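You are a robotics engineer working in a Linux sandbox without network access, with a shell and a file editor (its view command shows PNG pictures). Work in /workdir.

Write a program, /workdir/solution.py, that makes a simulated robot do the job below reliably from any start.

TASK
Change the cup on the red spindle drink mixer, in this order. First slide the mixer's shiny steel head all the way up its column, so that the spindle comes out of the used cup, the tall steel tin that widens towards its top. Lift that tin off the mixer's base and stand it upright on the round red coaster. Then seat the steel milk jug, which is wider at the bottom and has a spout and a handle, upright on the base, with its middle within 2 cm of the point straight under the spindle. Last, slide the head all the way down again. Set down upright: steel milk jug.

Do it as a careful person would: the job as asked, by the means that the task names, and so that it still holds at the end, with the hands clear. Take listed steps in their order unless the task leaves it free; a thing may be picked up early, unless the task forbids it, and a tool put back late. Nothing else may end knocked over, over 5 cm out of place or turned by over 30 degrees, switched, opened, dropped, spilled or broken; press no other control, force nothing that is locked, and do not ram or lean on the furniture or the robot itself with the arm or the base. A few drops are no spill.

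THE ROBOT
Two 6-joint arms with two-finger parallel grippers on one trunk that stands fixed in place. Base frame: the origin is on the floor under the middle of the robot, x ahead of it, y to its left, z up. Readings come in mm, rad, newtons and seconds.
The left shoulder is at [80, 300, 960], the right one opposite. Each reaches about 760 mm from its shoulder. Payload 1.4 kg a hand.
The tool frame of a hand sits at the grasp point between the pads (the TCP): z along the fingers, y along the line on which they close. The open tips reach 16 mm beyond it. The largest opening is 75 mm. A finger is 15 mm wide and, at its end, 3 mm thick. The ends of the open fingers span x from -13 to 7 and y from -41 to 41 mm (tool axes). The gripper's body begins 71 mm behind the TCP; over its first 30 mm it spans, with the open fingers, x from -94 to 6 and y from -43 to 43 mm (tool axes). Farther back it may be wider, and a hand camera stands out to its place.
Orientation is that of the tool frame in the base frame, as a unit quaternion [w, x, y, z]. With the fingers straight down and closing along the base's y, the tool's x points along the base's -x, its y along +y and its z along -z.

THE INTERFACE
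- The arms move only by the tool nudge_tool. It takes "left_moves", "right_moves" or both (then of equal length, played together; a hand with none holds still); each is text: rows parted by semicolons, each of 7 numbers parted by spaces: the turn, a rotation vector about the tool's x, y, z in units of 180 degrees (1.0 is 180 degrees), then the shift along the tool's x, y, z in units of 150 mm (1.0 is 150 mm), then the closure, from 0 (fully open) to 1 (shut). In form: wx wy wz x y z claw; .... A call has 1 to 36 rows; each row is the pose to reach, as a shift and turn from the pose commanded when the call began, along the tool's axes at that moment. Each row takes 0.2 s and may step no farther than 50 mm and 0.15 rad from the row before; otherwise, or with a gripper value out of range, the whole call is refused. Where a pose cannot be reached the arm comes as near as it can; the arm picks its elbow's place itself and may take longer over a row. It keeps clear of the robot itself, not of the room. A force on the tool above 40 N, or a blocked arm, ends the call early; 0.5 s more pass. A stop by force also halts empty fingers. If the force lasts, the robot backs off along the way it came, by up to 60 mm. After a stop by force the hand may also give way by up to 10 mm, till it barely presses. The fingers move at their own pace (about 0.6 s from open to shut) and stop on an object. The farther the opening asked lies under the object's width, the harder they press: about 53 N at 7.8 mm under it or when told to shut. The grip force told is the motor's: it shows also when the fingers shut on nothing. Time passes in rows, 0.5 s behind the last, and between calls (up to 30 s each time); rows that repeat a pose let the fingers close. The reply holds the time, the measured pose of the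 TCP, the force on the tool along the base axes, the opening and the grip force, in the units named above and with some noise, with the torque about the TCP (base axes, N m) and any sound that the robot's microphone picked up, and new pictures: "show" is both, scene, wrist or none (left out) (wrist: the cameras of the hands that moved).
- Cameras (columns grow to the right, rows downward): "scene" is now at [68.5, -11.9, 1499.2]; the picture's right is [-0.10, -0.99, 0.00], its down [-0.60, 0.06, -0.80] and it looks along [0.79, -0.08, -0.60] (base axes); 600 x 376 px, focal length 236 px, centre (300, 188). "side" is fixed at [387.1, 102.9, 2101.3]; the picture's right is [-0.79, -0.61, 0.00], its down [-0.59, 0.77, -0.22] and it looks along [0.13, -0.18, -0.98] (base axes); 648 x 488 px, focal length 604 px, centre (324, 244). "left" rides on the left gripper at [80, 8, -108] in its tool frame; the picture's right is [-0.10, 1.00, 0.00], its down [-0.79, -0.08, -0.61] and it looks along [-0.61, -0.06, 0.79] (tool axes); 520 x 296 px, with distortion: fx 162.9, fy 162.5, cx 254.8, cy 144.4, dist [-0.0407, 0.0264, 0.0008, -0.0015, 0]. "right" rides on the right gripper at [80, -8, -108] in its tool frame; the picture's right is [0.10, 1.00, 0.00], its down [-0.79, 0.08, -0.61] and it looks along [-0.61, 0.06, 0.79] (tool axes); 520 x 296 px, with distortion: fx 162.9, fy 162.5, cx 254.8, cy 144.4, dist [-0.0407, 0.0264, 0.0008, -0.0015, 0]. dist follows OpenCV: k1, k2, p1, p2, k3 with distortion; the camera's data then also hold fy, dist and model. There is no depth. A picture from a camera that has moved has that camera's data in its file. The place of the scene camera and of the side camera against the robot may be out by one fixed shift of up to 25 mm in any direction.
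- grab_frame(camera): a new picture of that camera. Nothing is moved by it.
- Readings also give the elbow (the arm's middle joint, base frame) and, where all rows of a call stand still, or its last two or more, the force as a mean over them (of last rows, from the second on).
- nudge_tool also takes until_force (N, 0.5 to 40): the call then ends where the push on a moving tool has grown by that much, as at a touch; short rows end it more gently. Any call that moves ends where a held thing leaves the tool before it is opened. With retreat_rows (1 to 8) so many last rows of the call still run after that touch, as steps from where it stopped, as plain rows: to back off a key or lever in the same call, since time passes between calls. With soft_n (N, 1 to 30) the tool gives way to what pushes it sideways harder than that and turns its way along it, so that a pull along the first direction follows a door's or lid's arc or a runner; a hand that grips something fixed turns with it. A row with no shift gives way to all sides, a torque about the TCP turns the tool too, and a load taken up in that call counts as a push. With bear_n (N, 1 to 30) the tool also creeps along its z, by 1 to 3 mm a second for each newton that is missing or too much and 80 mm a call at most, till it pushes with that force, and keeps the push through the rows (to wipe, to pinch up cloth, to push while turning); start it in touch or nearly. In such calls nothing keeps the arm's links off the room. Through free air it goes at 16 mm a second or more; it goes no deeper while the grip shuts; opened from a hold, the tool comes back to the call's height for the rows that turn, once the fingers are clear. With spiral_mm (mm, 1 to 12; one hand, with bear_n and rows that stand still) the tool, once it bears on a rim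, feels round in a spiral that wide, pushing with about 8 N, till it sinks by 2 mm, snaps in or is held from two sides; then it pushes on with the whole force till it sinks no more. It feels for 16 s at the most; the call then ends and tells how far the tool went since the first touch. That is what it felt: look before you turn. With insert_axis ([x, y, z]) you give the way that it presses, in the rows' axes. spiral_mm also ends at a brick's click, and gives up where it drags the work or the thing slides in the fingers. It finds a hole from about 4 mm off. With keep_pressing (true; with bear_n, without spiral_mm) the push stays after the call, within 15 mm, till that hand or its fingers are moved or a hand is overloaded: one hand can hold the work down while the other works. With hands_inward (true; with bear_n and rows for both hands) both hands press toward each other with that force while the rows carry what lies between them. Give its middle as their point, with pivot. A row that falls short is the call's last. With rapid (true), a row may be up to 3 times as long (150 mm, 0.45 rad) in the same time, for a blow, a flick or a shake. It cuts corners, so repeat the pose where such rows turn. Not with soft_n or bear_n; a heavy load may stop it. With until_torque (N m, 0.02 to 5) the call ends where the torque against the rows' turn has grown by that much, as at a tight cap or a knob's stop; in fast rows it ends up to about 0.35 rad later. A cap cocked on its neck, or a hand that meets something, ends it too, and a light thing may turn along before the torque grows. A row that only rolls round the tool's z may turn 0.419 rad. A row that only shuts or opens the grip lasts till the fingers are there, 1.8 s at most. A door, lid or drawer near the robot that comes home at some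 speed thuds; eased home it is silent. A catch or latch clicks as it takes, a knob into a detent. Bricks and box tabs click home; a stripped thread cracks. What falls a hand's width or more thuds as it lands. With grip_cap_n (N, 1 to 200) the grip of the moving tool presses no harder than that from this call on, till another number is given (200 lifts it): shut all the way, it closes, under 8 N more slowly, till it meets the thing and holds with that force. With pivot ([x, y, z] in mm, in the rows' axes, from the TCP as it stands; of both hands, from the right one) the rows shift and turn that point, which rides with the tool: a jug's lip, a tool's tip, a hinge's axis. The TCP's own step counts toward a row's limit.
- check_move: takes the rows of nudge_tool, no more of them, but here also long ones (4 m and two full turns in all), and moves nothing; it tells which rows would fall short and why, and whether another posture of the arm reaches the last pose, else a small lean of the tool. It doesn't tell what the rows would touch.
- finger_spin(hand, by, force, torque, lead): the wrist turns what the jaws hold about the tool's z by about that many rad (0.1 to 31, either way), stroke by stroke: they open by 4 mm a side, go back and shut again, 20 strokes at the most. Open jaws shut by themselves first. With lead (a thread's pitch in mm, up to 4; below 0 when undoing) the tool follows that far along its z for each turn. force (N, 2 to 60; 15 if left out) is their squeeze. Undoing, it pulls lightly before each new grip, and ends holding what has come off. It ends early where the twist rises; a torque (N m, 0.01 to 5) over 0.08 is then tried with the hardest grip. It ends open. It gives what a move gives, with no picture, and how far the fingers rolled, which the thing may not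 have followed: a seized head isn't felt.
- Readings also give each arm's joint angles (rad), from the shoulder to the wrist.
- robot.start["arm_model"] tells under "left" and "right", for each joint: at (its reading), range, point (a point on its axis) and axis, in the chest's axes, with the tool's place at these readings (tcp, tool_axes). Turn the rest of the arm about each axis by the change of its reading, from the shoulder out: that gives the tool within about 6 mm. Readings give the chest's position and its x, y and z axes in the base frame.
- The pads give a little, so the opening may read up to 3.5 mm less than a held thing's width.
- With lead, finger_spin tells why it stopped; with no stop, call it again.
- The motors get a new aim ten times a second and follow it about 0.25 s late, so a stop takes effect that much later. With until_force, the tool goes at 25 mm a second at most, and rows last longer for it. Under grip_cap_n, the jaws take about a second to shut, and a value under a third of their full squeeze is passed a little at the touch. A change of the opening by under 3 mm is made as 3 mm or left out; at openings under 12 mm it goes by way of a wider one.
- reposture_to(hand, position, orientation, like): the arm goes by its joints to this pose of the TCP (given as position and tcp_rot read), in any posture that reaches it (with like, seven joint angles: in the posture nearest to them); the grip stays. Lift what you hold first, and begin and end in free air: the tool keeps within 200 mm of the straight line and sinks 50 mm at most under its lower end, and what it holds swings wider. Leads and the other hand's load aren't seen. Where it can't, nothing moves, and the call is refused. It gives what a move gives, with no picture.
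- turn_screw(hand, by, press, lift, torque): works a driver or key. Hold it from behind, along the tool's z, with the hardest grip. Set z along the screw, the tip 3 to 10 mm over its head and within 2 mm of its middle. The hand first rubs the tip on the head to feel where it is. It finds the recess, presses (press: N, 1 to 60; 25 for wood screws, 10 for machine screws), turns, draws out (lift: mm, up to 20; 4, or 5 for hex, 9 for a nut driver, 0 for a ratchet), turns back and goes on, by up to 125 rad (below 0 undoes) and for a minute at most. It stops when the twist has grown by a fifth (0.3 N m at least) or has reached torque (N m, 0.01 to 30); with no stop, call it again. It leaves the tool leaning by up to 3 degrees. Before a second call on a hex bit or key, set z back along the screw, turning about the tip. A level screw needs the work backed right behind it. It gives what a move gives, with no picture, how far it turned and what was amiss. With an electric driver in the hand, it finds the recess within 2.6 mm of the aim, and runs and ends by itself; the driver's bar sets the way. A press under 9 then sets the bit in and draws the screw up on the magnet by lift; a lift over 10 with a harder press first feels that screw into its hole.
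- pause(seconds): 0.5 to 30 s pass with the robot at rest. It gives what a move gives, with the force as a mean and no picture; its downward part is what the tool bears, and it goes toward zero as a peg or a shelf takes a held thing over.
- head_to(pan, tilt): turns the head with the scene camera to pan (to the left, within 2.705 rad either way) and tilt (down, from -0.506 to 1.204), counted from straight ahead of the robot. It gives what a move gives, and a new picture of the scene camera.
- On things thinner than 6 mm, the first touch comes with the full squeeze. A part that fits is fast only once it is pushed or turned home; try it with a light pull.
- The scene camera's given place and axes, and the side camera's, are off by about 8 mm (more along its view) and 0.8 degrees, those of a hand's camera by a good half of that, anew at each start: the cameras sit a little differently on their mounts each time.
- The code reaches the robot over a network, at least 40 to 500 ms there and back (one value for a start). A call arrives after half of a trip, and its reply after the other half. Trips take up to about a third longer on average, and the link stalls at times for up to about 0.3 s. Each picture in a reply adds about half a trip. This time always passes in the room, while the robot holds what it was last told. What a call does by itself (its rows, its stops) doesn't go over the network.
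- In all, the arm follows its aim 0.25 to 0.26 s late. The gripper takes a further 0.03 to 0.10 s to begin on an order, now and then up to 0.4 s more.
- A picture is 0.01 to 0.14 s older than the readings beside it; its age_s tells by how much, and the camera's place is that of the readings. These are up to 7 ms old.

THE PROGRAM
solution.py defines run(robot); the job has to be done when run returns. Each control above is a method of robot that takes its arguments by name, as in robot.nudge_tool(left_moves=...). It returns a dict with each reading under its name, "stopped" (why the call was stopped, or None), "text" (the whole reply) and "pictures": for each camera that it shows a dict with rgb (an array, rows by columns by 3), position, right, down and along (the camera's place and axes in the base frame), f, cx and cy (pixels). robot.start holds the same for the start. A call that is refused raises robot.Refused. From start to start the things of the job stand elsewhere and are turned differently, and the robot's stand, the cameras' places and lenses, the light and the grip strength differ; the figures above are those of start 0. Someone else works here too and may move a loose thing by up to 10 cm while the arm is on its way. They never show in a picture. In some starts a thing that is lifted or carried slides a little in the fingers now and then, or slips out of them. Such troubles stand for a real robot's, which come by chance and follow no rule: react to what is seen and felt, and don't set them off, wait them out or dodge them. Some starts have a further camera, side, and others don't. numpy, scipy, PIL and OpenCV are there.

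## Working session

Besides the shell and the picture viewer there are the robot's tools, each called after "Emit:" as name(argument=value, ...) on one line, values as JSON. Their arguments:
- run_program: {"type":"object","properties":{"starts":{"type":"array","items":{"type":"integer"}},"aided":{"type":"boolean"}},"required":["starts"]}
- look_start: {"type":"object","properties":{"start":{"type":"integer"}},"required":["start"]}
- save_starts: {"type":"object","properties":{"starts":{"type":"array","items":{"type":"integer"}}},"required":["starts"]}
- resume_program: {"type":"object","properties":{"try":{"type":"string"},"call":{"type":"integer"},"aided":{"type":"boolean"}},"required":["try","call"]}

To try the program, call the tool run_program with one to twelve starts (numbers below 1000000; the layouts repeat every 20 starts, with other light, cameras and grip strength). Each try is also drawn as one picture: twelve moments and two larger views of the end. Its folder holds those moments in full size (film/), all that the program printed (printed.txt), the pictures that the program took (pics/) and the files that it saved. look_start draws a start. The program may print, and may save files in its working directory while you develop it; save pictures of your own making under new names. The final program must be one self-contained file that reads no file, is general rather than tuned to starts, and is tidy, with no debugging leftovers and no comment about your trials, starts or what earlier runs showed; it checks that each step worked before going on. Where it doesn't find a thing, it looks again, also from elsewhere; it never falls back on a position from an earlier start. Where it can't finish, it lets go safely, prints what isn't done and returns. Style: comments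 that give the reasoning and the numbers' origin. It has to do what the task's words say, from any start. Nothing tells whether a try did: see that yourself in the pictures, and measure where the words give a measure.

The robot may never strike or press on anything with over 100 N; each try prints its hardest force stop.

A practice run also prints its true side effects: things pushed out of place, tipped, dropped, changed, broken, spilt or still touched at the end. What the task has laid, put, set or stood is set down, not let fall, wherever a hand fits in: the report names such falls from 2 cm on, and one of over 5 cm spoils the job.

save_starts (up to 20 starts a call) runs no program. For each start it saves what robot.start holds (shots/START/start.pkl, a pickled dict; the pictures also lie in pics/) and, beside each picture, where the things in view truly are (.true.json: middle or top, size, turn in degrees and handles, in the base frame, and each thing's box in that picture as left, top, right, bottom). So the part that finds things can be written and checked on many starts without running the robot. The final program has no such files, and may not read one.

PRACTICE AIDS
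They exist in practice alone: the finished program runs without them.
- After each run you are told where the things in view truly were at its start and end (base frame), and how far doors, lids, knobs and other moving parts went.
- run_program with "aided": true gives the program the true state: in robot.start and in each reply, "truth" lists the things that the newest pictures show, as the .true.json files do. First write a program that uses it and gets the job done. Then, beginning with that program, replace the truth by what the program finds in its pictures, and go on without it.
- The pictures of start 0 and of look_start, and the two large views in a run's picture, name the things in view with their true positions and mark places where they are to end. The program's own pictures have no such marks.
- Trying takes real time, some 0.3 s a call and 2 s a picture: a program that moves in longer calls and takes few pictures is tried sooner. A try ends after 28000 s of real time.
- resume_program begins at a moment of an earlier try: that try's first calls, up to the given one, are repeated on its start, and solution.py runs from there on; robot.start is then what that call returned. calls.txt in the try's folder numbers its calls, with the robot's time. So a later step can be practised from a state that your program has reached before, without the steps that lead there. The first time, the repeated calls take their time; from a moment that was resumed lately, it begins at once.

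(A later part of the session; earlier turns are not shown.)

```bash
cd /workdir; ls -la . src dev | head -100
```

```text
.:
total 80
drwxr-xr-x  9 agent agent  4096 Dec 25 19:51 .
drwxr-xr-x 22 root  root   4096 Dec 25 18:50 ..
drwxr-xr-x  2 agent agent  4096 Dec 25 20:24 __pycache__
drwxr-xr-x  3 agent agent  4096 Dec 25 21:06 dev
drwxr-xr-x  2 agent agent  4096 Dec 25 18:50 pics
drwxr-xr-x 25 agent agent  4096 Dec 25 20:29 runs
drwxr-xr-x 22 agent agent  4096 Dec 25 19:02 shots
-rw-r--r--  1 agent agent 40909 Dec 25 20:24 solution.py
drwxr-xr-x  2 agent agent  4096 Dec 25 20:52 src
drwxr-xr-x  3 agent agent  4096 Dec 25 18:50 start0

dev:
total 240064
drwxr-xr-x 3 agent agent      4096 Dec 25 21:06 .
drwxr-xr-x 9 agent agent      4096 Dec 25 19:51 ..
-rw-r--r-- 1 agent agent   1380337 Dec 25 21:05 a.png
-rw-r--r-- 1 agent agent       555 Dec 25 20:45 a1.py
-rw-r--r-- 1 agent agent      1286 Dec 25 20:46 a2.py
-rw-r--r-- 1 agent agent       667 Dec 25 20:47 a3.py
-rw-r--r-- 1 agent agent       458 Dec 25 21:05 a4.py
-rw-r--r-- 1 agent agent      1239 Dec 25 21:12 a5.py
-rw-r--r-- 1 agent agent      1271 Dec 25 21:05 a6.py
-rw-r--r-- 1 agent agent      2103 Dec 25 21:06 a7.py
-rw-r--r-- 1 agent agent    458850 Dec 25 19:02 b.png
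-rwxr-xr-x 1 agent agent       117 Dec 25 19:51 build.sh
-rw-r--r-- 1 agent agent   2925509 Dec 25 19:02 c.png
-rw-r--r-- 1 agent agent 233403713 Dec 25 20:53 cache.pkl
-rw-r--r-- 1 agent agent       625 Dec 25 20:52 cache.py
-rw-r--r-- 1 agent agent      2507 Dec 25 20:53 calib.py
-rw-r--r-- 1 agent agent      1254 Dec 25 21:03 calib2.py
-rw-r--r-- 1 agent agent      1552 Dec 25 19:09 cam.py
-rw-r--r-- 1 agent agent      1193 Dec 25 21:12 data.py
-rw-r--r-- 1 agent agent      1096 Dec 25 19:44 draw.py
-rw-r--r-- 1 agent agent      1144 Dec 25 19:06 e1.py
-rw-r--r-- 1 agent agent      1545 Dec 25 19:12 e2.py
-rw-r--r-- 1 agent agent      1199 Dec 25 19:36 e3.py
-rw-r--r-- 1 agent agent      4968 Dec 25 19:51 e4.py
-rw-r--r-- 1 agent agent      8875 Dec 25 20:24 e5.py
-rw-r--r-- 1 agent agent      1373 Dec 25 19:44 g.py
-rw-r--r-- 1 agent agent      1932 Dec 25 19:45 g2.py
-rw-r--r-- 1 agent agent      2084 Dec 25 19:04 kin.py
-rw-r--r-- 1 agent agent      5586 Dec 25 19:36 lib0.py
-rw-r--r-- 1 agent agent      1505 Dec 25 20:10 log.py
-rw-r--r-- 1 agent agent   2198244 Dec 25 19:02 m0.png
-rw-r--r-- 1 agent agent   2302580 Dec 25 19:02 m1.png
-rw-r--r-- 1 agent agent   2187222 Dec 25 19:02 m2.png
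-rw-r--r-- 1 agent agent    762832 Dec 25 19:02 m3.png
-rw-r--r-- 1 agent agent       448 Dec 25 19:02 mont.py
-rw-r--r-- 1 agent agent       701 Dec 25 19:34 r.py
-rw-r--r-- 1 agent agent     11399 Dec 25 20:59 shifts.pkl
drwxr-xr-x 2 agent agent      4096 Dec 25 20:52 src_ctx2
-rw-r--r-- 1 agent agent       952 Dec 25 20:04 t1.py
-rw-r--r-- 1 agent agent      1664 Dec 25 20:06 t2.py
-rw-r--r-- 1 agent agent      1110 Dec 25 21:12 t3.py
-rw-r--r-- 1 agent agent       805 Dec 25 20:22 t4.py
-rw-r--r-- 1 agent agent       325 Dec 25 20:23 t5.py
-rw-r--r-- 1 agent agent       905 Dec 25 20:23 t6.py
-rw-r--r-- 1 agent agent       750 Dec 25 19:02 tab.py
-rw-r--r-- 1 agent agent       693 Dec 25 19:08 view.py
-rw-r--r-- 1 agent agent      1658 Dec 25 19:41 vp.py
-rw-r--r-- 1 agent agent      1285 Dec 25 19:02 z.py

src:
total 68
drwxr-xr-x 2 agent agent  4096 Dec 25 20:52 .
drwxr-xr-x 9 agent agent  4096 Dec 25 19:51 ..
-rw-r--r-- 1 agent agent  1774 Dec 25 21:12 10_base.py
-rw-r--r-- 1 agent agent  6725 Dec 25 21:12 20_view.py
-rw-r--r-- 1 agent agent  9464 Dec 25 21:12 30_shapes.py
-rw-r--r-- 1 agent agent 10822 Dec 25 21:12 40_arm.py
-rw-r--r-- 1 agent agent  8736 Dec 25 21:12 50_bench.py
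-rw-r--r-- 1 agent agent  8743 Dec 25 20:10 60_plan.py
```

```bash
cd /workdir; cat src/00* src/10_base.py src/20_view.py src/30_shapes.py
```

```text
import copy

import cv2
import numpy as np
from scipy.optimize import least_squares
from scipy.sparse import coo_matrix
from scipy.sparse.csgraph import dijkstra
from scipy.spatial.transform import Rotation

UP = np.array([0.0, 0.0, 1.0])


def unit(v):
    v = np.asarray(v, float)
    return v / np.linalg.norm(v, axis=-1, keepdims=True)


def turn(rotvec):
    return Rotation.from_rotvec(rotvec).as_matrix()


def turn_between(a, b):
    """Rotation vector (base axes) that takes orientation a to b."""
    return Rotation.from_matrix(b @ a.T).as_rotvec()


def heading(degrees):
    """Level unit vector, counted from straight ahead to the left."""
    a = np.radians(degrees)
    return np.stack([np.cos(a), np.sin(a), 0 * a], -1)


def spin(degrees):
    """Rotation about the plumb line; for an array of angles, one each."""
    return turn(np.radians(degrees)[..., None] * UP)


def flat(v):
    """Level length of a vector."""
    return np.hypot(v[..., 0], v[..., 1])


def bearing(v):
    return np.degrees(np.arctan2(v[..., 1], v[..., 0]))


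def wrap(degrees):
    return (degrees + 180) % 360 - 180


def attitude(yaw, pitch, roll=0.0):
    """Tool axes for fingers that point along yaw and pitch degrees down.

    With no roll they close level and the hand's camera hangs underneath.
    """
    z = np.cos(np.radians(pitch)) * heading(yaw) - np.sin(np.radians(pitch)) * UP
    y = heading(yaw + 90)
    return np.column_stack([np.cross(y, z), y, z]) @ turn(UP * np.radians(roll))


def grid(*axes):
    """All combinations of the given values, one a row."""
    return np.stack(np.meshgrid(*axes, indexing="ij"), -1).reshape(-1, len(axes)).astype(float)


def span(half, step):
    n = int(round(half / step))
    return np.arange(-n, n + 1) * float(step)


class View:
    """A picture with its camera, and the picture's edges."""

    def __init__(self, picture):
        self.rgb = np.ascontiguousarray(picture["rgb"], np.uint8)
        self.eye = np.array(picture["position"], float)
        self.axes = np.array([picture[k] for k in ("right", "down", "along")], float)
        self.f = np.array([picture["f"], picture.get("fy", picture["f"])], float)
        # The camera's data count from the picture's corner, arrays from the first pixel's middle.
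        self.centre = np.array([picture["cx"], picture["cy"]], float) - 0.5
        self.dist = np.array(picture.get("dist", np.zeros(5)), float)
        self.hidden = np.zeros(self.rgb.shape[:2], np.uint8)
        self._fields = {}

    def project(self, points):
        """Pixels of points; those behind or far beside the camera land off the picture."""
        c = (points - self.eye) @ self.axes.T
        depth = np.maximum(c[..., 2], 1e-3)
        x, y = np.clip(c[..., 0] / depth, -3, 3), np.clip(c[..., 1] / depth, -3, 3)
        if self.dist.any():
            k1, k2, p1, p2, k3 = self.dist
            rr = x * x + y * y
            gain = 1 + rr * (k1 + rr * (k2 + rr * k3))
            x, y = (x * gain + 2 * p1 * x * y + p2 * (rr + 2 * x * x),
                    y * gain + p1 * (rr + 2 * y * y) + 2 * p2 * x * y)
        return np.stack([x, y], -1) * self.f + self.centre

    def rays(self, pixels):
        slopes = ((np.asarray(pixels, float) - self.centre) / self.f).reshape(-1, 1, 2)
        slopes = cv2.undistortPoints(slopes, np.eye(3), self.dist)[:, 0]
        return np.column_stack([slopes, np.ones(len(slopes))]) @ self.axes

    def sample(self, image, pixels):
        """Values of an image of the picture's size at pixels; zero off it."""
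        listed = pixels.reshape(-1, 2).astype(np.float32)
        rows = np.pad(listed, ((0, -len(listed) % 1024), (0, 0))).reshape(-1, 1024, 2)
        values = cv2.remap(image, rows, None, cv2.INTER_LINEAR)
        values = values.reshape((-1,) + image.shape[2:])[:len(listed)]
        return values.reshape(pixels.shape[:-1] + image.shape[2:])

    def without(self, *clouds):
        """This view with the hull of each cloud of points left out."""
        view = copy.copy(self)
        mask = np.zeros_like(self.hidden)
        for cloud in clouds:
            cv2.fillConvexPoly(mask, cv2.convexHull(self.project(cloud).astype(np.int32)), 1)
        view.hidden, view._fields = self.hidden | cv2.dilate(mask, np.ones((7, 7), np.uint8)), {}
        return view

    def edges(self, blur):
        """Edge direction as a doubled angle (cos, sin), of length 1 on any clear edge.

        Steel mirrors its surroundings, so neither the sign nor the size of
        the contrast along its outline is known; only the direction counts.
        """
        if ("edge", blur) not in self._fields:
            smooth = cv2.GaussianBlur(self.rgb.astype(np.float32), (0, 0), 0.7)
            gx = cv2.Sobel(smooth, cv2.CV_32F, 1, 0) / 8
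            gy = cv2.Sobel(smooth, cv2.CV_32F, 0, 1) / 8
            xx, yy, xy = (gx * gx).mean(2), (gy * gy).mean(2), (gx * gy).mean(2)
            # Slopes under 3 grey levels a pixel are grain and the stone's mottle.
            scale = cv2.dilate(xx + yy, np.ones((3, 3))) + 3.0 ** 2
            field = np.dstack([xx - yy, 2 * xy]) / scale[..., None]
            field[self.hidden > 0] = 0
            self._fields["edge", blur] = cv2.GaussianBlur(field, (0, 0), blur) if blur else field
        return self._fields["edge", blur]

    def redness(self):
        """1 on red paint, 0 on all else: under warm light the stone's (R-G)/(R+G) stays below 0.2."""
        red, green, blue = np.moveaxis(cv2.GaussianBlur(self.rgb.astype(np.float32), (0, 0), 0.7), -1, 0)
        other = np.maximum(green, blue)
        return np.clip(((red - other) / (red + other + 10) - 0.2) / 0.15, 0, 1)

    def red_slopes(self, blur):
        """Which way it gets redder; of length 1 on the border of red paint."""
        if ("red", blur) not in self._fields:
            red = cv2.GaussianBlur(self.redness(), (0, 0), 1.0 + blur)
            field = np.dstack([cv2.Sobel(red, cv2.CV_32F, 1, 0), cv2.Sobel(red, cv2.CV_32F, 0, 1)])
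            field[self.hidden > 0] = 0
            self._fields["red", blur] = field * np.float32((1.0 + blur) * 3.1 / 8)
        return self._fields["red", blur]

    def match(self, points, tangents, blur=0, red=False):
        """For each outline point: 1 on an edge that runs with it, -1 on one across it.

        With red, half of that goes by whether red lies to the tangent's left.
        Also tells which of the points are in sight.
        """
        pixels = self.project(points)
        d = self.project(points + tangents) - pixels
        dx, dy = np.moveaxis(d / (np.linalg.norm(d, axis=-1, keepdims=True) + 1e-9), -1, 0)
        e = self.sample(self.edges(blur), pixels)
        score = e[..., 0] * (dy * dy - dx * dx) - e[..., 1] * 2 * dx * dy
        if red:
            e = self.sample(self.red_slopes(blur), pixels)
            score = (score + e[..., 0] * dy - e[..., 1] * dx) / 2
        return score, self.sample(1 - self.hidden, pixels)

    def room_turn(self, guesses):
        """Rotation vector of the room's axes as this camera has them.

        Walls, tiles and furniture are plumb and square, so most straight
        edges run along one of three axes. Gives None unless 150 pixels of
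        edge bear the answer out on two axes (two fix a rotation).
        """
        grey = cv2.GaussianBlur(cv2.cvtColor(self.rgb, cv2.COLOR_RGB2GRAY), (0, 0), 0.8)
        lines = cv2.createLineSegmentDetector(scale=1.0).detect(grey)[0]
        if lines is None:
            return None
        a, b = lines[:, 0, :2], lines[:, 0, 2:]
        length = np.linalg.norm(a - b, axis=1)
        keep = (length > 12) & (self.sample(self.hidden, (a + b) / 2) == 0)
        if keep.sum() < 10:
            return None
        a, b, length = self.rays(a[keep]), self.rays(b[keep]), length[keep]
        normal, middle = unit(np.cross(a, b)), unit(a + b)

        def misfit(rotvec):
            room = turn(rotvec)
            return np.abs(normal @ room) / np.sqrt(1.02 - (middle @ room) ** 2)

        votes = (np.exp(-(misfit(guesses).min(-1) / 0.035) ** 2) * length).sum(-1)
        best = guesses[np.argmax(votes)]
        for width in (0.03, 0.02):
            best = least_squares(lambda w: misfit(w).min(-1) * np.sqrt(length / 20), best,
                                 loss="arctan", f_scale=width).x
        off = misfit(best)
        support = [length[(off.min(1) < 0.025) & (off.argmin(1) == k)].sum() for k in range(3)]
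        return best if sorted(support)[1] > 150 else None



class Shape:
    """A thing known by its outline. Sizes are in mm, measured in pictures against known places."""

    red = False

    def __init__(self, name):
        self.name = name

    def outline(self, eye):
        """Points, tangents and weights of the outline, for eyes (rows) in the thing's own axes."""
        raise NotImplementedError

    def fit(self, view, places, turns, blur=0):
        """How well the outline lies on the picture's edges, for each place and rotation matrix.

        A whole outline weighs about 100. Chance edges give up to 0.1, so that
        is taken off; what is hidden or off the picture counts for nothing.
        """
        turns = np.broadcast_to(turns, (len(places), 3, 3))
        scores = []
        for k in range(0, len(places), 4000):  # in batches, to bound the memory
            place, back = places[k:k + 4000], turns[k:k + 4000].swapaxes(1, 2)
            points, tangents, weights = self.outline(np.einsum("nij,nj->ni", back, view.eye - place))
            match, seen = view.match(points @ back + place[:, None], tangents @ back, blur, self.red)
            scores.append(((match - 0.1 * seen) * weights).sum(-1) / 100)
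        return np.concatenate(scores)


def joined(eye, *parts):
    """One outline from parts, each (points, tangents, the part's weight in all)."""
    points = [np.broadcast_to(p, (len(eye),) + p.shape[-2:]) for p, _, _ in parts]
    tangents = [np.broadcast_to(t, p.shape) for p, (_, t, _) in zip(points, parts)]
    weights = [np.broadcast_to(w / p.shape[1], p.shape[:2]) for p, (_, _, w) in zip(points, parts)]
    return np.concatenate(points, 1), np.concatenate(tangents, 1), np.concatenate(weights, 1)


def facing(eye, radius):
    """The eyes' bearing from an upright axis, and half the arc that they see of a circle round it."""
    distance = np.hypot(eye[:, 0:1], eye[:, 1:2])
    half = np.degrees(np.arccos(np.clip(radius / distance, -0.95, 0.95)))
    return np.degrees(np.arctan2(eye[:, 1:2], eye[:, 0:1])), half


def flanks(eye, low, high, weight):
    """The two sides of an upright cone between two (radius, height)."""
    slope = (high[0] - low[0]) / (high[1] - low[1])
    toward, half = facing(eye, low[0] + slope * (eye[:, 2:] - low[1]))
    radius, z = np.linspace(low, high, 18)[1:-1].T[..., None]
    return [(radius * out + z * UP, out * slope + UP, weight / 2)
            for out in (heading(toward - half), heading(toward + half))]


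def wire(corners, weight, count=16):
    """Points along a bent line."""
    corners = np.asarray(corners, float)
    at = np.linspace(0, len(corners) - 1, count + 2)[1:-1]
    steps = np.diff(corners, axis=0)[at.astype(int)]
    return corners[at.astype(int)] + steps * (at % 1)[:, None], unit(steps), weight


def tube(eye, line, radius):
    """The two sides of a round bar along a line (points, tangents, weight)."""
    points, tangents, weight = line
    aside = radius * unit(np.cross(points - eye[:, None], tangents))
    return [(points + aside, tangents, weight / 2), (points - aside, tangents, weight / 2)]


class Vessel(Shape):
    """An open cone; it is placed by the middle of its foot."""

    def __init__(self, name, foot, rim, height, weight):
        super().__init__(name)
        self.foot, self.rim, self.height, self.weight = foot, rim, height, weight
        self.reach = max(foot, rim)

    def radius(self, z):
        return self.foot + (self.rim - self.foot) * z / self.height

    def lip(self, around):
        return self.rim * heading(around) + self.height * UP

    def hull(self):
        around = np.arange(0, 360, 20)
        return np.vstack([self.lip(around), self.foot * heading(around)])

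    def parts(self, eye, flank_weight=40):
        toward, half = facing(eye, self.radius(eye[:, 2:]))
        # From below the rim its far half is hidden; the near half then counts twice.
        around = toward + np.where(eye[:, 2:] > self.height, 180.0, half) * (np.arange(40) - 19.5) / 20
        foot = toward + half * np.linspace(-0.9, 0.9, 16)
        return [(self.lip(around), self.lip(around + 1) - self.lip(around - 1), 100 - 1.5 * flank_weight),
                (self.foot * heading(foot), heading(foot + 90), flank_weight / 2),
                *flanks(eye, (self.foot, 0), (self.rim, self.height), flank_weight)]

    def outline(self, eye):
        return joined(eye, *self.parts(eye))


class Jug(Vessel):
    """Its handle, a bent strap, points along its own x; its spout the other way."""

    HANDLE = np.array([(37, 0, 97), (56, 0, 96), (71, 0, 84), (75, 0, 72), (67, 0, 47), (57, 0, 38), (43, 0, 29)])
    STRAP, SPOUT, SPOUT_ARC = 10.0, 10.0, 48.0

    def __init__(self, name, **sizes):
        super().__init__(name, **sizes)
        self.body = Vessel(name, **sizes)  # to search with while its yaw is unknown

    def lip(self, around):
        out = self.rim + self.SPOUT * np.maximum(1 - np.abs(wrap(around - 180)) / self.SPOUT_ARC, 0) ** 2
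        return out[..., None] * heading(around) + self.height * UP

    def outline(self, eye):
        points, tangents, _ = wire(self.HANDLE, 0)
        points = np.vstack([points + (0, self.STRAP, 0), points - (0, self.STRAP, 0)])
        # The handle counts only against the background: before the body, mirror images mimic it.
        sight = eye[:, None] - points
        along = -(points[:, :2] * sight[..., :2]).sum(-1) / flat(sight) ** 2
        low, high = ((z - points[:, 2]) / (sight[..., 2] + 1e-6) for z in (0, self.height))
        nearest = points + np.clip(along, np.minimum(low, high), np.maximum(low, high))[..., None] * sight
        clear = flat(nearest) > self.radius(nearest[..., 2]) + 2
        # The flanks mirror the counter and often vanish against it, so they count for less.
        return joined(eye, *self.parts(eye, 28), (points, np.tile(tangents, (2, 1)), 25 * clear))


class Coaster(Shape):
    """Placed by the middle of its top. A light ring parts its red into a disc and a border."""

    red = True
    RADIUS, DISC, THICK = 50.0, 39.5, 5.0

    def outline(self, eye):
        around = np.arange(0, 360, 10)
        return joined(eye, *[(r * heading(around), heading(around + 90), 50) for r in (self.DISC, self.RADIUS - 1)])


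class Mixer(Shape):
    """The red base and column, placed by the seat: the base's top under the spindle."""

    red = True
    BASE = (-70, 138), (-79, 79), (-20, 0)
    COLUMN = (80, 132), (-32, 32), (-8, 237)
    ROUND = 8.5

    def outline(self, eye):
        parts = []
        for box in (self.BASE, self.COLUMN):
            box = np.array(box) + (self.ROUND, -self.ROUND)
            for axis, i, j in grid(range(3), (0, 1), (0, 1)).astype(int):
                along, a, b = np.roll(np.eye(3), -axis, 0)
                ends = box[axis][:, None] * along + (a @ box[:, i]) * a + (b @ box[:, j]) * b
                points, _, length = wire(ends, np.ptp(box[axis]) / 13, 8)
                # An edge is on the outline where the eye sees just one of its two faces.
                one, two = ((eye - points[0]) @ face > 0 for face in (a * (2 * i - 1), b * (2 * j - 1)))
                way = (one.astype(float) - two)[:, None, None] * (2 * i - 1) * (2 * j - 1) * along
                if way.any():
                    out = np.cross(way, eye[:, None] - points)
                    out /= np.linalg.norm(out, axis=-1, keepdims=True) + 1e-9
                    parts.append((points + self.ROUND * out, way, length * (one != two)[:, None]))
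        return joined(eye, *parts)


class Head(Shape):
    """The mixer's steel head with its handle, placed by the seat plus its lift."""

    PROFILE = [(22, 240), (44, 262), (44, 342), (20, 365)]  # radius and height
    BAR = np.array([-70.0, 0.0, 300.0])
    BAR_HALF = 30
    TIP = 56.0  # the spindle's end
    TRAVEL = 120.0

    def outline(self, eye):
        parts = []
        for low, high in zip(self.PROFILE, self.PROFILE[1:]):
            parts += flanks(eye, low, high, np.hypot(*np.subtract(high, low)) / 2)
        bar = wire([self.BAR - (0, self.BAR_HALF, 0), self.BAR + (0, self.BAR_HALF, 0)], 30)
        return joined(eye, *parts, *tube(eye, bar, 6))


def sight_axes(view, point):
    """Axes along the line of sight, across it and up: a picture is least sure along the first."""
    along = unit(point - view.eye)
    across = unit(np.cross(UP, along))
    return np.array([along, across, np.cross(along, across)])


def climb(score, start, steps, rounds=4):
    """The best parameters near start: a pattern search that halves its steps."""
    best, steps = np.array(start, float), np.array(steps, float)
    pattern = grid(*[(0, -1, 1) if step else (0,) for step in steps])
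    for _ in range(rounds):
        for _ in range(12):
            values = score(best + pattern * steps)
            k = int(np.argmax(values))
            best = best + pattern[k] * steps
            if k == 0:
                break
        steps = steps / 2
    return best, float(values[k])


def search(score, guesses, steps, blur=1.5, starts=6):
    """The best parameters and their score: the guesses are ranked on blurred edges, then refined."""
    order = np.argsort(-score(guesses, blur))
    picks = []
    for k in order[:300]:
        if len(picks) < starts and all((np.abs(guesses[k] - p) > 2.5 * np.array(steps)).any() for p in picks):
            picks.append(guesses[k])
    return max((climb(lambda x: score(x, 0), pick, steps, 3) for pick in picks), key=lambda found: found[1])cat: 'src/00*': No such file or directory
```

```bash
cd /workdir; cat src/40_arm.py src/50_bench.py
```

```text
class Trouble(Exception):
    """A step did not work; the text says what was seen or felt."""


class Link:
    """The robot's controls, and the newest readings that came back."""

    def __init__(self, robot):
        self.robot = robot
        self.readings = dict(robot.start)

    def call(self, control, **arguments):
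        try:
            reply = getattr(self.robot, control)(**arguments)
        except self.robot.Refused as refusal:
            raise Trouble(f"{control} was refused: {refusal}") from None
        self.readings.update(reply)
        return reply

    def picture(self, camera):
        return self.robot.grab_frame(camera=camera)["pictures"][camera]


class Chain:
    """Kinematics of one arm, in the poses that its readings give."""

    JOINTS = [0, 1, 3, 4, 5, 6]  # the third reading belongs to no joint
    STIFFNESS = np.array([80, 80, 80, 10, 10, 10]) * 1000.0  # N mm/rad, from lag against load

    def __init__(self, model, chest):
        self.rest = np.array(model["at"])[self.JOINTS]
        self.low, self.high = np.array(model["range"])[self.JOINTS].T
        self.points = np.array(model["point"])[self.JOINTS] + chest
        self.axes = unit(np.array(model["axis"])[self.JOINTS])
        self.tcp = np.array(model["tcp"]) + chest
        self.tool = Rotation.from_matrix(np.array(model["tool_axes"]).T).as_matrix()

    def forward(self, q):
        """Place and axes of the tool, and the Jacobian (shift above turn)."""
        rot, shift, points, axes = np.eye(3), np.zeros(3), [], []
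        for point, axis, joint in zip(self.points, self.axes, turn(self.axes * (q - self.rest)[:, None])):
            points.append(rot @ point + shift)
            axes.append(rot @ axis)
            shift = shift + rot @ (point - joint @ point)
            rot = rot @ joint
        tcp = rot @ self.tcp + shift
        return tcp, rot @ self.tool, np.vstack([np.cross(axes, tcp - points).T, np.transpose(axes)])

    def inverse(self, place, axes, q):
        """Joint angles near q for a pose, and by how many mm they miss it."""
        weights = np.array([1, 1, 1, 200, 200, 200])  # a turn counts as at a lever of 200 mm
        for _ in range(40):
            tcp, tool, jacobian = self.forward(q)
            miss = np.r_[place - tcp, turn_between(tool, axes)] * weights
            if np.linalg.norm(miss) < 0.1:
                break
            jacobian = jacobian * weights[:, None]
            step = np.linalg.solve(jacobian.T @ jacobian + 100 * np.eye(6), jacobian.T @ miss)
            q = np.clip(q + step * min(1, 0.3 / (np.abs(step).max() + 1e-9)), self.low, self.high)
        return q, float(np.linalg.norm(miss))

    def leading(self, place, axes, force, q):
        """The command under which the soft joints rest at this pose and give this force."""
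        if not np.any(force):
            return place, axes
        q, _ = self.inverse(place, axes, q)
        tcp, tool, jacobian = self.forward(q)
        ahead, turned, _ = self.forward(q + jacobian[:3].T @ force / self.STIFFNESS)
        return place + ahead - tcp, turned @ tool.T @ axes


class Arm:
    """One arm. It takes and gives poses as the bench has them: the readings, set right by its camera.

    The readings are out by up to 6 degrees, taken as a bend at the wrist,
    and by a shift. Both change with the posture, so each look renews them.
    """

    WRIST = np.array([-44.0, 0.0, -240.0])  # the wrist's pitch joint in tool axes
    STRETCH = 516.0  # upper arm and forearm
    WIDEST = 75.0

    def __init__(self, link, name):
        self.link, self.name = link, name
        self.side = 1 if name == "left" else -1
        self.chain = Chain(link.readings["arm_model"][name], np.array(link.readings["chest position"]))
        self.shoulder = self.chain.points[0]
        self.bend, self.shift = np.zeros(3), np.zeros(3)
        self.command = self.read()
        self.trim = np.zeros(6)
        self.claw = 0.0
        self.load = 0.0

    def reading(self, what):
        return self.link.readings[f"{self.name}_{what}"]

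    def joints(self):
        return np.array(self.reading("joint angles"))[Chain.JOINTS]

    def read(self):
        w, *xyz = self.reading("tcp_rot")
        return np.array(self.reading("position"), float), Rotation.from_quat([*xyz, w]).as_matrix()

    def swing(self, wrist):
        """The arm's own axes: the base's, turned with the shoulder."""
        return spin(bearing(wrist - self.shoulder))

    def bent(self, place, axes, sign):
        wrist = place + axes @ self.WRIST
        axes = turn(sign * self.swing(wrist) @ self.bend) @ axes
        return wrist - axes @ self.WRIST, axes

    def pose(self):
        place, axes = self.bent(*self.read(), 1)
        return place - self.shift, axes

    def as_read(self, place, axes):
        return self.bent(place + self.shift, axes, -1)

    def extension(self, place, axes):
        """For poses as read: from the shoulder's joint to the wrist's, and the sine of the wrist's turn aside.

        The lengths are those of the arm model.
        """
        knuckle = place + axes @ np.array([-44.0, 0.0, -166.0]) - self.shoulder
        across = unit(np.cross(UP, knuckle))
        aside = (axes[..., 2] * across).sum(-1, keepdims=True)
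        wrist = knuckle - 74 * unit(axes[..., 2] - aside * across) - 20 * np.cross(across, UP) - 41 * UP
        return wrist, aside[..., 0]

    def reaches(self, place, axes, spare=12):
        """Whether poses (any number) are in reach, with some mm to spare and the wrist 40 degrees aside at most."""
        wrist, aside = self.extension(*self.as_read(place, axes))
        return (np.linalg.norm(wrist, axis=-1) < self.STRETCH - spare) & (np.abs(aside) < np.sin(np.radians(40)))

    def play(self, commands):
        """One call through these commanded poses."""
        place, axes = self.command
        rows = []
        for p, a in commands:
            # A row out of reach would end the call and leave the commanded pose unknown.
            wrist, _ = self.extension(p, a)
            p = p - max(np.linalg.norm(wrist) - self.STRETCH + 3, 0) * unit(wrist)
            rows.append(np.r_[axes.T @ turn_between(axes, a) / np.pi, axes.T @ (p - place) / 150, self.claw])
        text = ";".join(" ".join(f"{v:.5f}" for v in row) for row in rows)
        reply = self.link.call("nudge_tool", **{f"{self.name}_moves": text})
        self.command = p, a
        if reply["stopped"] or "out of reach" in reply["text"]:
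            self.command, self.trim = self.read(), np.zeros(6)
            raise Trouble(f"the {self.name} arm {reply['stopped'] or 'fell short of a pose'}")

    def aim(self, place, axes):
        """The command for a pose, allowing for the load and the lag last seen."""
        place, axes = self.chain.leading(*self.as_read(place, axes), self.load * UP, self.joints())
        return place + self.trim[:3], turn(self.trim[3:]) @ axes

    def glide(self, commands, speed):
        """Straight on from command to command at a speed in mm/s, then a row at rest."""
        rows, (p0, a0) = [], self.command
        for p1, a1 in commands:
            w = turn_between(a0, a1)
            # A row takes 0.2 s; turns go at 1 rad for each 300 mm.
            n = int(max(np.linalg.norm(p1 - p0), 300 * np.linalg.norm(w)) / (0.2 * speed)) + 1
            rows += [(p0 + f * (p1 - p0), turn(f * w) @ a0) for f in np.arange(1, n + 1) / n]
            p0, a0 = p1, a1
        rows.append((p0, a0))
        for k in range(0, len(rows), 36):
            self.play(rows[k:k + 36])

    def move(self, *poses, speed=160, within=None):
        """Go through poses; with within (mm), take up the joints' lag at the last."""
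        self.glide([self.aim(*pose) for pose in poses], speed)
        if within is None:
            return
        for tries_left in range(4, -1, -1):
            place, axes = self.pose()
            miss = np.r_[poses[-1][0] - place, turn_between(axes, poses[-1][1])]
            off = np.linalg.norm(miss[:3])
            # Friction leaves the hand up to 25 mm off; what a few trims don't mend is an obstacle.
            if off > within + (8, 12, 16, 24, 32)[tries_left]:
                raise Trouble(f"the {self.name} hand is held up {off:.0f} mm from its aim")
            if not tries_left or (off < within and np.linalg.norm(miss[3:]) < 0.02):
                return
            limit = np.array([25, 25, 25, 0.1, 0.1, 0.1])
            self.trim = np.clip(self.trim + miss, -limit, limit)
            self.glide([self.aim(*poses[-1])], 60)

    def travel(self, *poses, **options):
        """A long move; the lag of the last one says nothing about it."""
        self.trim = np.zeros(6)
        self.move(*poses, **options)

    def relax(self):
        """Command the pose that the hand has, so that it presses on nothing."""
        self.load, self.trim = 0.0, np.zeros(6)
        self.glide([self.read()], 100)

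    def spread(self, opening):
        """The fingers go to this opening with the next move."""
        self.claw = 1 - opening / self.WIDEST

    def grip(self, opening):
        """Open or shut at rest; gives the opening that results."""
        self.spread(opening)
        self.play([self.command] * 4)
        return self.reading("opening")

    def look(self, holding=None):
        """A picture from the hand. The room's plumb and level edges in it tell the hand's bend.

        Holding gives points round a held thing, in tool axes, whose edges must not count in that.
        """
        view = View(self.link.picture(self.name))
        place, axes = self.read()
        # The hand hides part of its own picture: two wedge fingers and the body behind them.
        gap = self.reading("opening") / 2
        parts = [grid((-94, 8), (-55, 55), (-130, -60))]
        for side in (-1, 1):
            parts.append(np.vstack([grid((-13, 7), (side * gap, side * (gap + 3)), (16,)),
                                    grid((-88, 7), (side * gap, side * (gap + 28)), (-60,))]))
        view = view.without(*[place + part @ axes.T for part in parts])
        room = view if holding is None else view.without(place + holding @ axes.T)
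        wrist = place + axes @ self.WRIST
        swing = self.swing(wrist)
        found = room.room_turn(-(self.bend + np.radians(grid(*[span(6, 2)] * 3))) @ swing.T)
        if found is not None and np.linalg.norm(found) < np.radians(12):
            self.bend = -swing.T @ found
        bend = turn(swing @ self.bend)
        view.eye, view.axes = wrist + bend @ (view.eye - wrist) - self.shift, view.axes @ bend.T
        return view

    def correct(self, view, shift):
        """Things showed this far from where the bench has them: that is the arm's own error."""
        self.shift = self.shift + shift
        view.eye = view.eye - shift


COUNTER = 900.0  # the bench's frame has the counter here; each camera is shifted to agree
MIXER, HEAD, COASTER = Mixer("mixer"), Head("mixer's head"), Coaster("coaster")
TIN = Vessel("tin", foot=30, rim=43, height=130, weight=1.3)
JUG = Jug("jug", foot=43.5, rim=34, height=110, weight=2.0)
BASE_HEIGHT = -Mixer.BASE[2][0]


class Relief:
    """How high things stand over the counter, on a grid of 5 mm."""

    ORIGIN, CELL, SIZE = np.array([100.0, -700.0]), 5.0, (200, 280)

    def __init__(self, edge):
        self.edge = edge
        self.top = np.zeros(self.SIZE, np.float32)
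        self.points = grid(*map(range, self.SIZE)).reshape(*self.SIZE, 2) * self.CELL + self.ORIGIN
        self._grown = {}

    def near(self, place, radius):
        return flat(self.points - place[:2]) <= radius

    def box(self, place, yaw, xs, ys):
        x, y = np.moveaxis((self.points - place[:2]) @ spin(yaw)[:2, :2], -1, 0)
        return (x >= xs[0]) & (x <= xs[1]) & (y >= ys[0]) & (y <= ys[1])

    def add(self, cells, height):
        self.top = np.maximum(self.top, np.float32(height) * cells)

    def highest(self, places, radius):
        """The greatest height within a radius of each place."""
        n = int(round(radius / self.CELL))
        if n not in self._grown:
            self._grown[n] = cv2.dilate(self.top, cv2.getStructuringElement(cv2.MORPH_ELLIPSE, (2 * n + 1,) * 2))
        cells = np.clip(np.round((places[:, :2] - self.ORIGIN) / self.CELL), 0, np.subtract(self.SIZE, 1))
        return self._grown[n][tuple(cells.astype(int).T)]

    def on_counter(self, places, margin):
        return places[:, 0] > self.edge + margin


class Bench:
    """Where the things of the job are, and how to find them in a picture."""

    SEARCHED = grid(np.arange(390, 900, 6), span(540, 6), [COUNTER])  # all that the arms can reach
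    # A thing in plain view scores 0.3 to 0.5, and the best of the clutter about 0.2.
    CLEAR, FAINT = 0.26, 0.12

    def __init__(self):
        self.place, self.yaw = {}, dict.fromkeys((MIXER, HEAD, COASTER, TIN, JUG), 0.0)
        self.edge = None

    def head_lift(self):
        return self.place[HEAD][2] - self.place[MIXER][2]

    def from_seat(self, places):
        return (places - self.place[MIXER]) @ spin(self.yaw[MIXER])

    def over_base(self, places):
        x, y, _ = np.moveaxis(self.from_seat(places), -1, 0)
        return (x > Mixer.BASE[0][0]) & (x < Mixer.BASE[0][1]) & (np.abs(y) < Mixer.BASE[1][1])

    def grounded(self, thing, places):
        """The places at the height where the thing would rest there."""
        rise = np.where(self.over_base(places), BASE_HEIGHT, 0.0)
        if thing is COASTER:
            rise = rise + Coaster.THICK
        elif COASTER in self.place:
            rise = rise + Coaster.THICK * (flat(places - self.place[COASTER]) < Coaster.RADIUS)
        return places * (1, 1, 0) + (COUNTER + rise[..., None]) * UP

    def hull(self, vessel):
        return self.place[vessel] + vessel.hull() @ spin(self.yaw[vessel]).T

    def find_mixer(self, view):
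        """Place, yaw and score of the mixer; its height is left free, as that shows the camera's own."""
        guesses = grid(np.arange(400, 950, 10), span(600, 10), [COUNTER + BASE_HEIGHT], span(60, 15))
        # Points on the base's corners and the column, which a vessel on the seat hides only in part.
        probes = np.array([(-55, -55, 0), (-55, 55, 0), (20, -65, 0), (20, 65, 0), (80, 0, 150), (80, 0, 200)])
        pixels = view.project(guesses[:, None, :3] + probes @ spin(guesses[:, 3]).swapaxes(1, 2))
        guesses = guesses[view.sample(view.redness(), pixels).mean(1) > 0.45]
        if not len(guesses):
            return None, 0.0, 0.0
        rough, _ = search(lambda x, blur: MIXER.fit(view, x[:, :3], spin(x[:, 3]), blur), guesses, (4, 4, 0, 2), 2)
        axes = sight_axes(view, rough[:3] + 60 * UP)
        x, score = search(lambda x, blur: MIXER.fit(view, rough[:3] + x[:, :3] @ axes, spin(x[:, 3]), blur),
                          grid(span(64, 8), span(12, 4), span(12, 4), rough[3] + span(4, 4)), (4, 2, 2, 1), 1)
        return rough[:3] + x[:3] @ axes, x[3], score

    def find_edge(self, view):
        """The counter's front: the first long edge across the picture, coming from the mixer."""
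        seat = self.place[MIXER]
        xs = seat[0] - np.arange(100, 400, 2)
        lines = grid(xs, seat[1] + np.arange(0, 600, 10), [COUNTER]).reshape(len(xs), -1, 3)
        match, _ = view.match(lines, heading(90.0))
        found = np.flatnonzero(match.mean(1) > 0.4)
        return xs[found[0]] if len(found) else xs[0]

    def find_lift(self, view):
        """How far up the head is, and the score of that."""
        seat, turned = self.place[MIXER], spin(self.yaw[MIXER])
        x, score = search(lambda x, blur: HEAD.fit(view, seat + x, turned, blur),
                          grid([0], span(3, 3), np.arange(-6, Head.TRAVEL + 9, 3)), (0, 1, 2), 1)
        return x[2], score

    def find(self, view, thing, around=None, radius=0):
        """Place, yaw and score of a loose thing: within a radius of a place, or anywhere."""
        places = self.SEARCHED
        if around is not None:
            step = min(radius / 4, 5)
            places = around + grid(span(radius, step), span(radius, step), [0])
        x, y, _ = self.from_seat(places).T
        places = self.grounded(thing, places[(np.abs(y) > 100) | (x < (-100 if thing is COASTER else 45)) | (x > 160)])
        if thing is COASTER:
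            # The vessels mirror red, and one may stand on it.
            view = view.without(*[self.hull(v) for v in (TIN, JUG) if v in self.place])
            red = view.sample(view.redness(), view.project(places[:, None] + 35 * heading(np.arange(0, 360, 30))))
            places = places[red.mean(1) > 0.15]
        if not len(places):
            return None, 0.0, 0.0
        shape = JUG.body if thing is JUG else thing
        place, score = search(lambda x, blur: shape.fit(view, x, np.eye(3), blur), places, (2, 2, 0))
        if thing is not JUG:
            return place, 0.0, score
        x, score = search(lambda x, blur: JUG.fit(view, x[:, :3], spin(x[:, 3]), blur),
                          np.r_[place, 0] + grid(span(3, 3), span(3, 3), [0], np.arange(-180, 180, 6)), (2, 2, 0, 4), 0.7)
        return x[:3], x[3], score

    def displacement(self, view, things, doubt):
        """How far from their places things show in a picture (one shift for all), and the score there.

        Doubt is the spread to expect, in mm: along the line of sight, across it, and up.
        """
        first = things[0]
        axes = sight_axes(view, self.place[first] + (Head.BAR if first is HEAD else 60 * UP))

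        def fit(x, blur):
            return sum(t.fit(view, self.place[t] + x @ axes, spin(self.yaw[t]), blur) for t in things)

        guesses = grid(*[span(2.5 * d, step) for d, step in zip(doubt, (8, 4, 4))])
        x, _ = search(lambda x, blur: fit(x, blur) - 0.01 * ((x / doubt) ** 2).sum(1), guesses, (3, 2, 2))
        return x @ axes, fit(x[None], 0)[0]

    def gate(self):
        """The place before the mixer where a vessel is clear of the spindle and nearly off the base."""
        return self.place[MIXER] - 120 * heading(self.yaw[MIXER]) - BASE_HEIGHT * UP

    def spindle(self):
        """Points up the raised spindle, and its radius at each: the agitator at its end is the widest."""
        z = Head.TIP + Head.TRAVEL + np.arange(0, 160, 8)
        return self.place[MIXER] + z[:, None] * UP, np.where(z < z[2], 11, 4)

    def relief(self, without):
        relief = Relief(self.edge)
        seat, yaw = self.place[MIXER], self.yaw[MIXER]
        # The back of the counter, from the column on, is where the bar's other things stand; some are
        # glass and hardly show. So all of it counts as a tumbler high, save where the job's things are.
        back = relief.box(seat, yaw, (70, 900), (-900, 900))
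        for thing in (COASTER, TIN, JUG):
            back &= ~relief.near(self.place[thing], 70)
        relief.add(back, 90)
        relief.add(relief.box(seat, yaw, *Mixer.BASE[:2]), BASE_HEIGHT)
        relief.add(relief.box(seat, yaw, (-12, Mixer.COLUMN[0][1]), Mixer.COLUMN[1]), 450)
        relief.add(relief.near(self.place[COASTER], Coaster.RADIUS), Coaster.THICK)
        for vessel in (TIN, JUG):
            if vessel is not without:
                cells = relief.near(self.place[vessel], vessel.reach)
                if vessel is JUG:
                    cells |= relief.box(self.place[JUG], self.yaw[JUG], (-45, Jug.HANDLE[:, 0].max()), (-14, 14))
                relief.add(cells, vessel.height + self.place[vessel][2] - COUNTER)
        return relief
```

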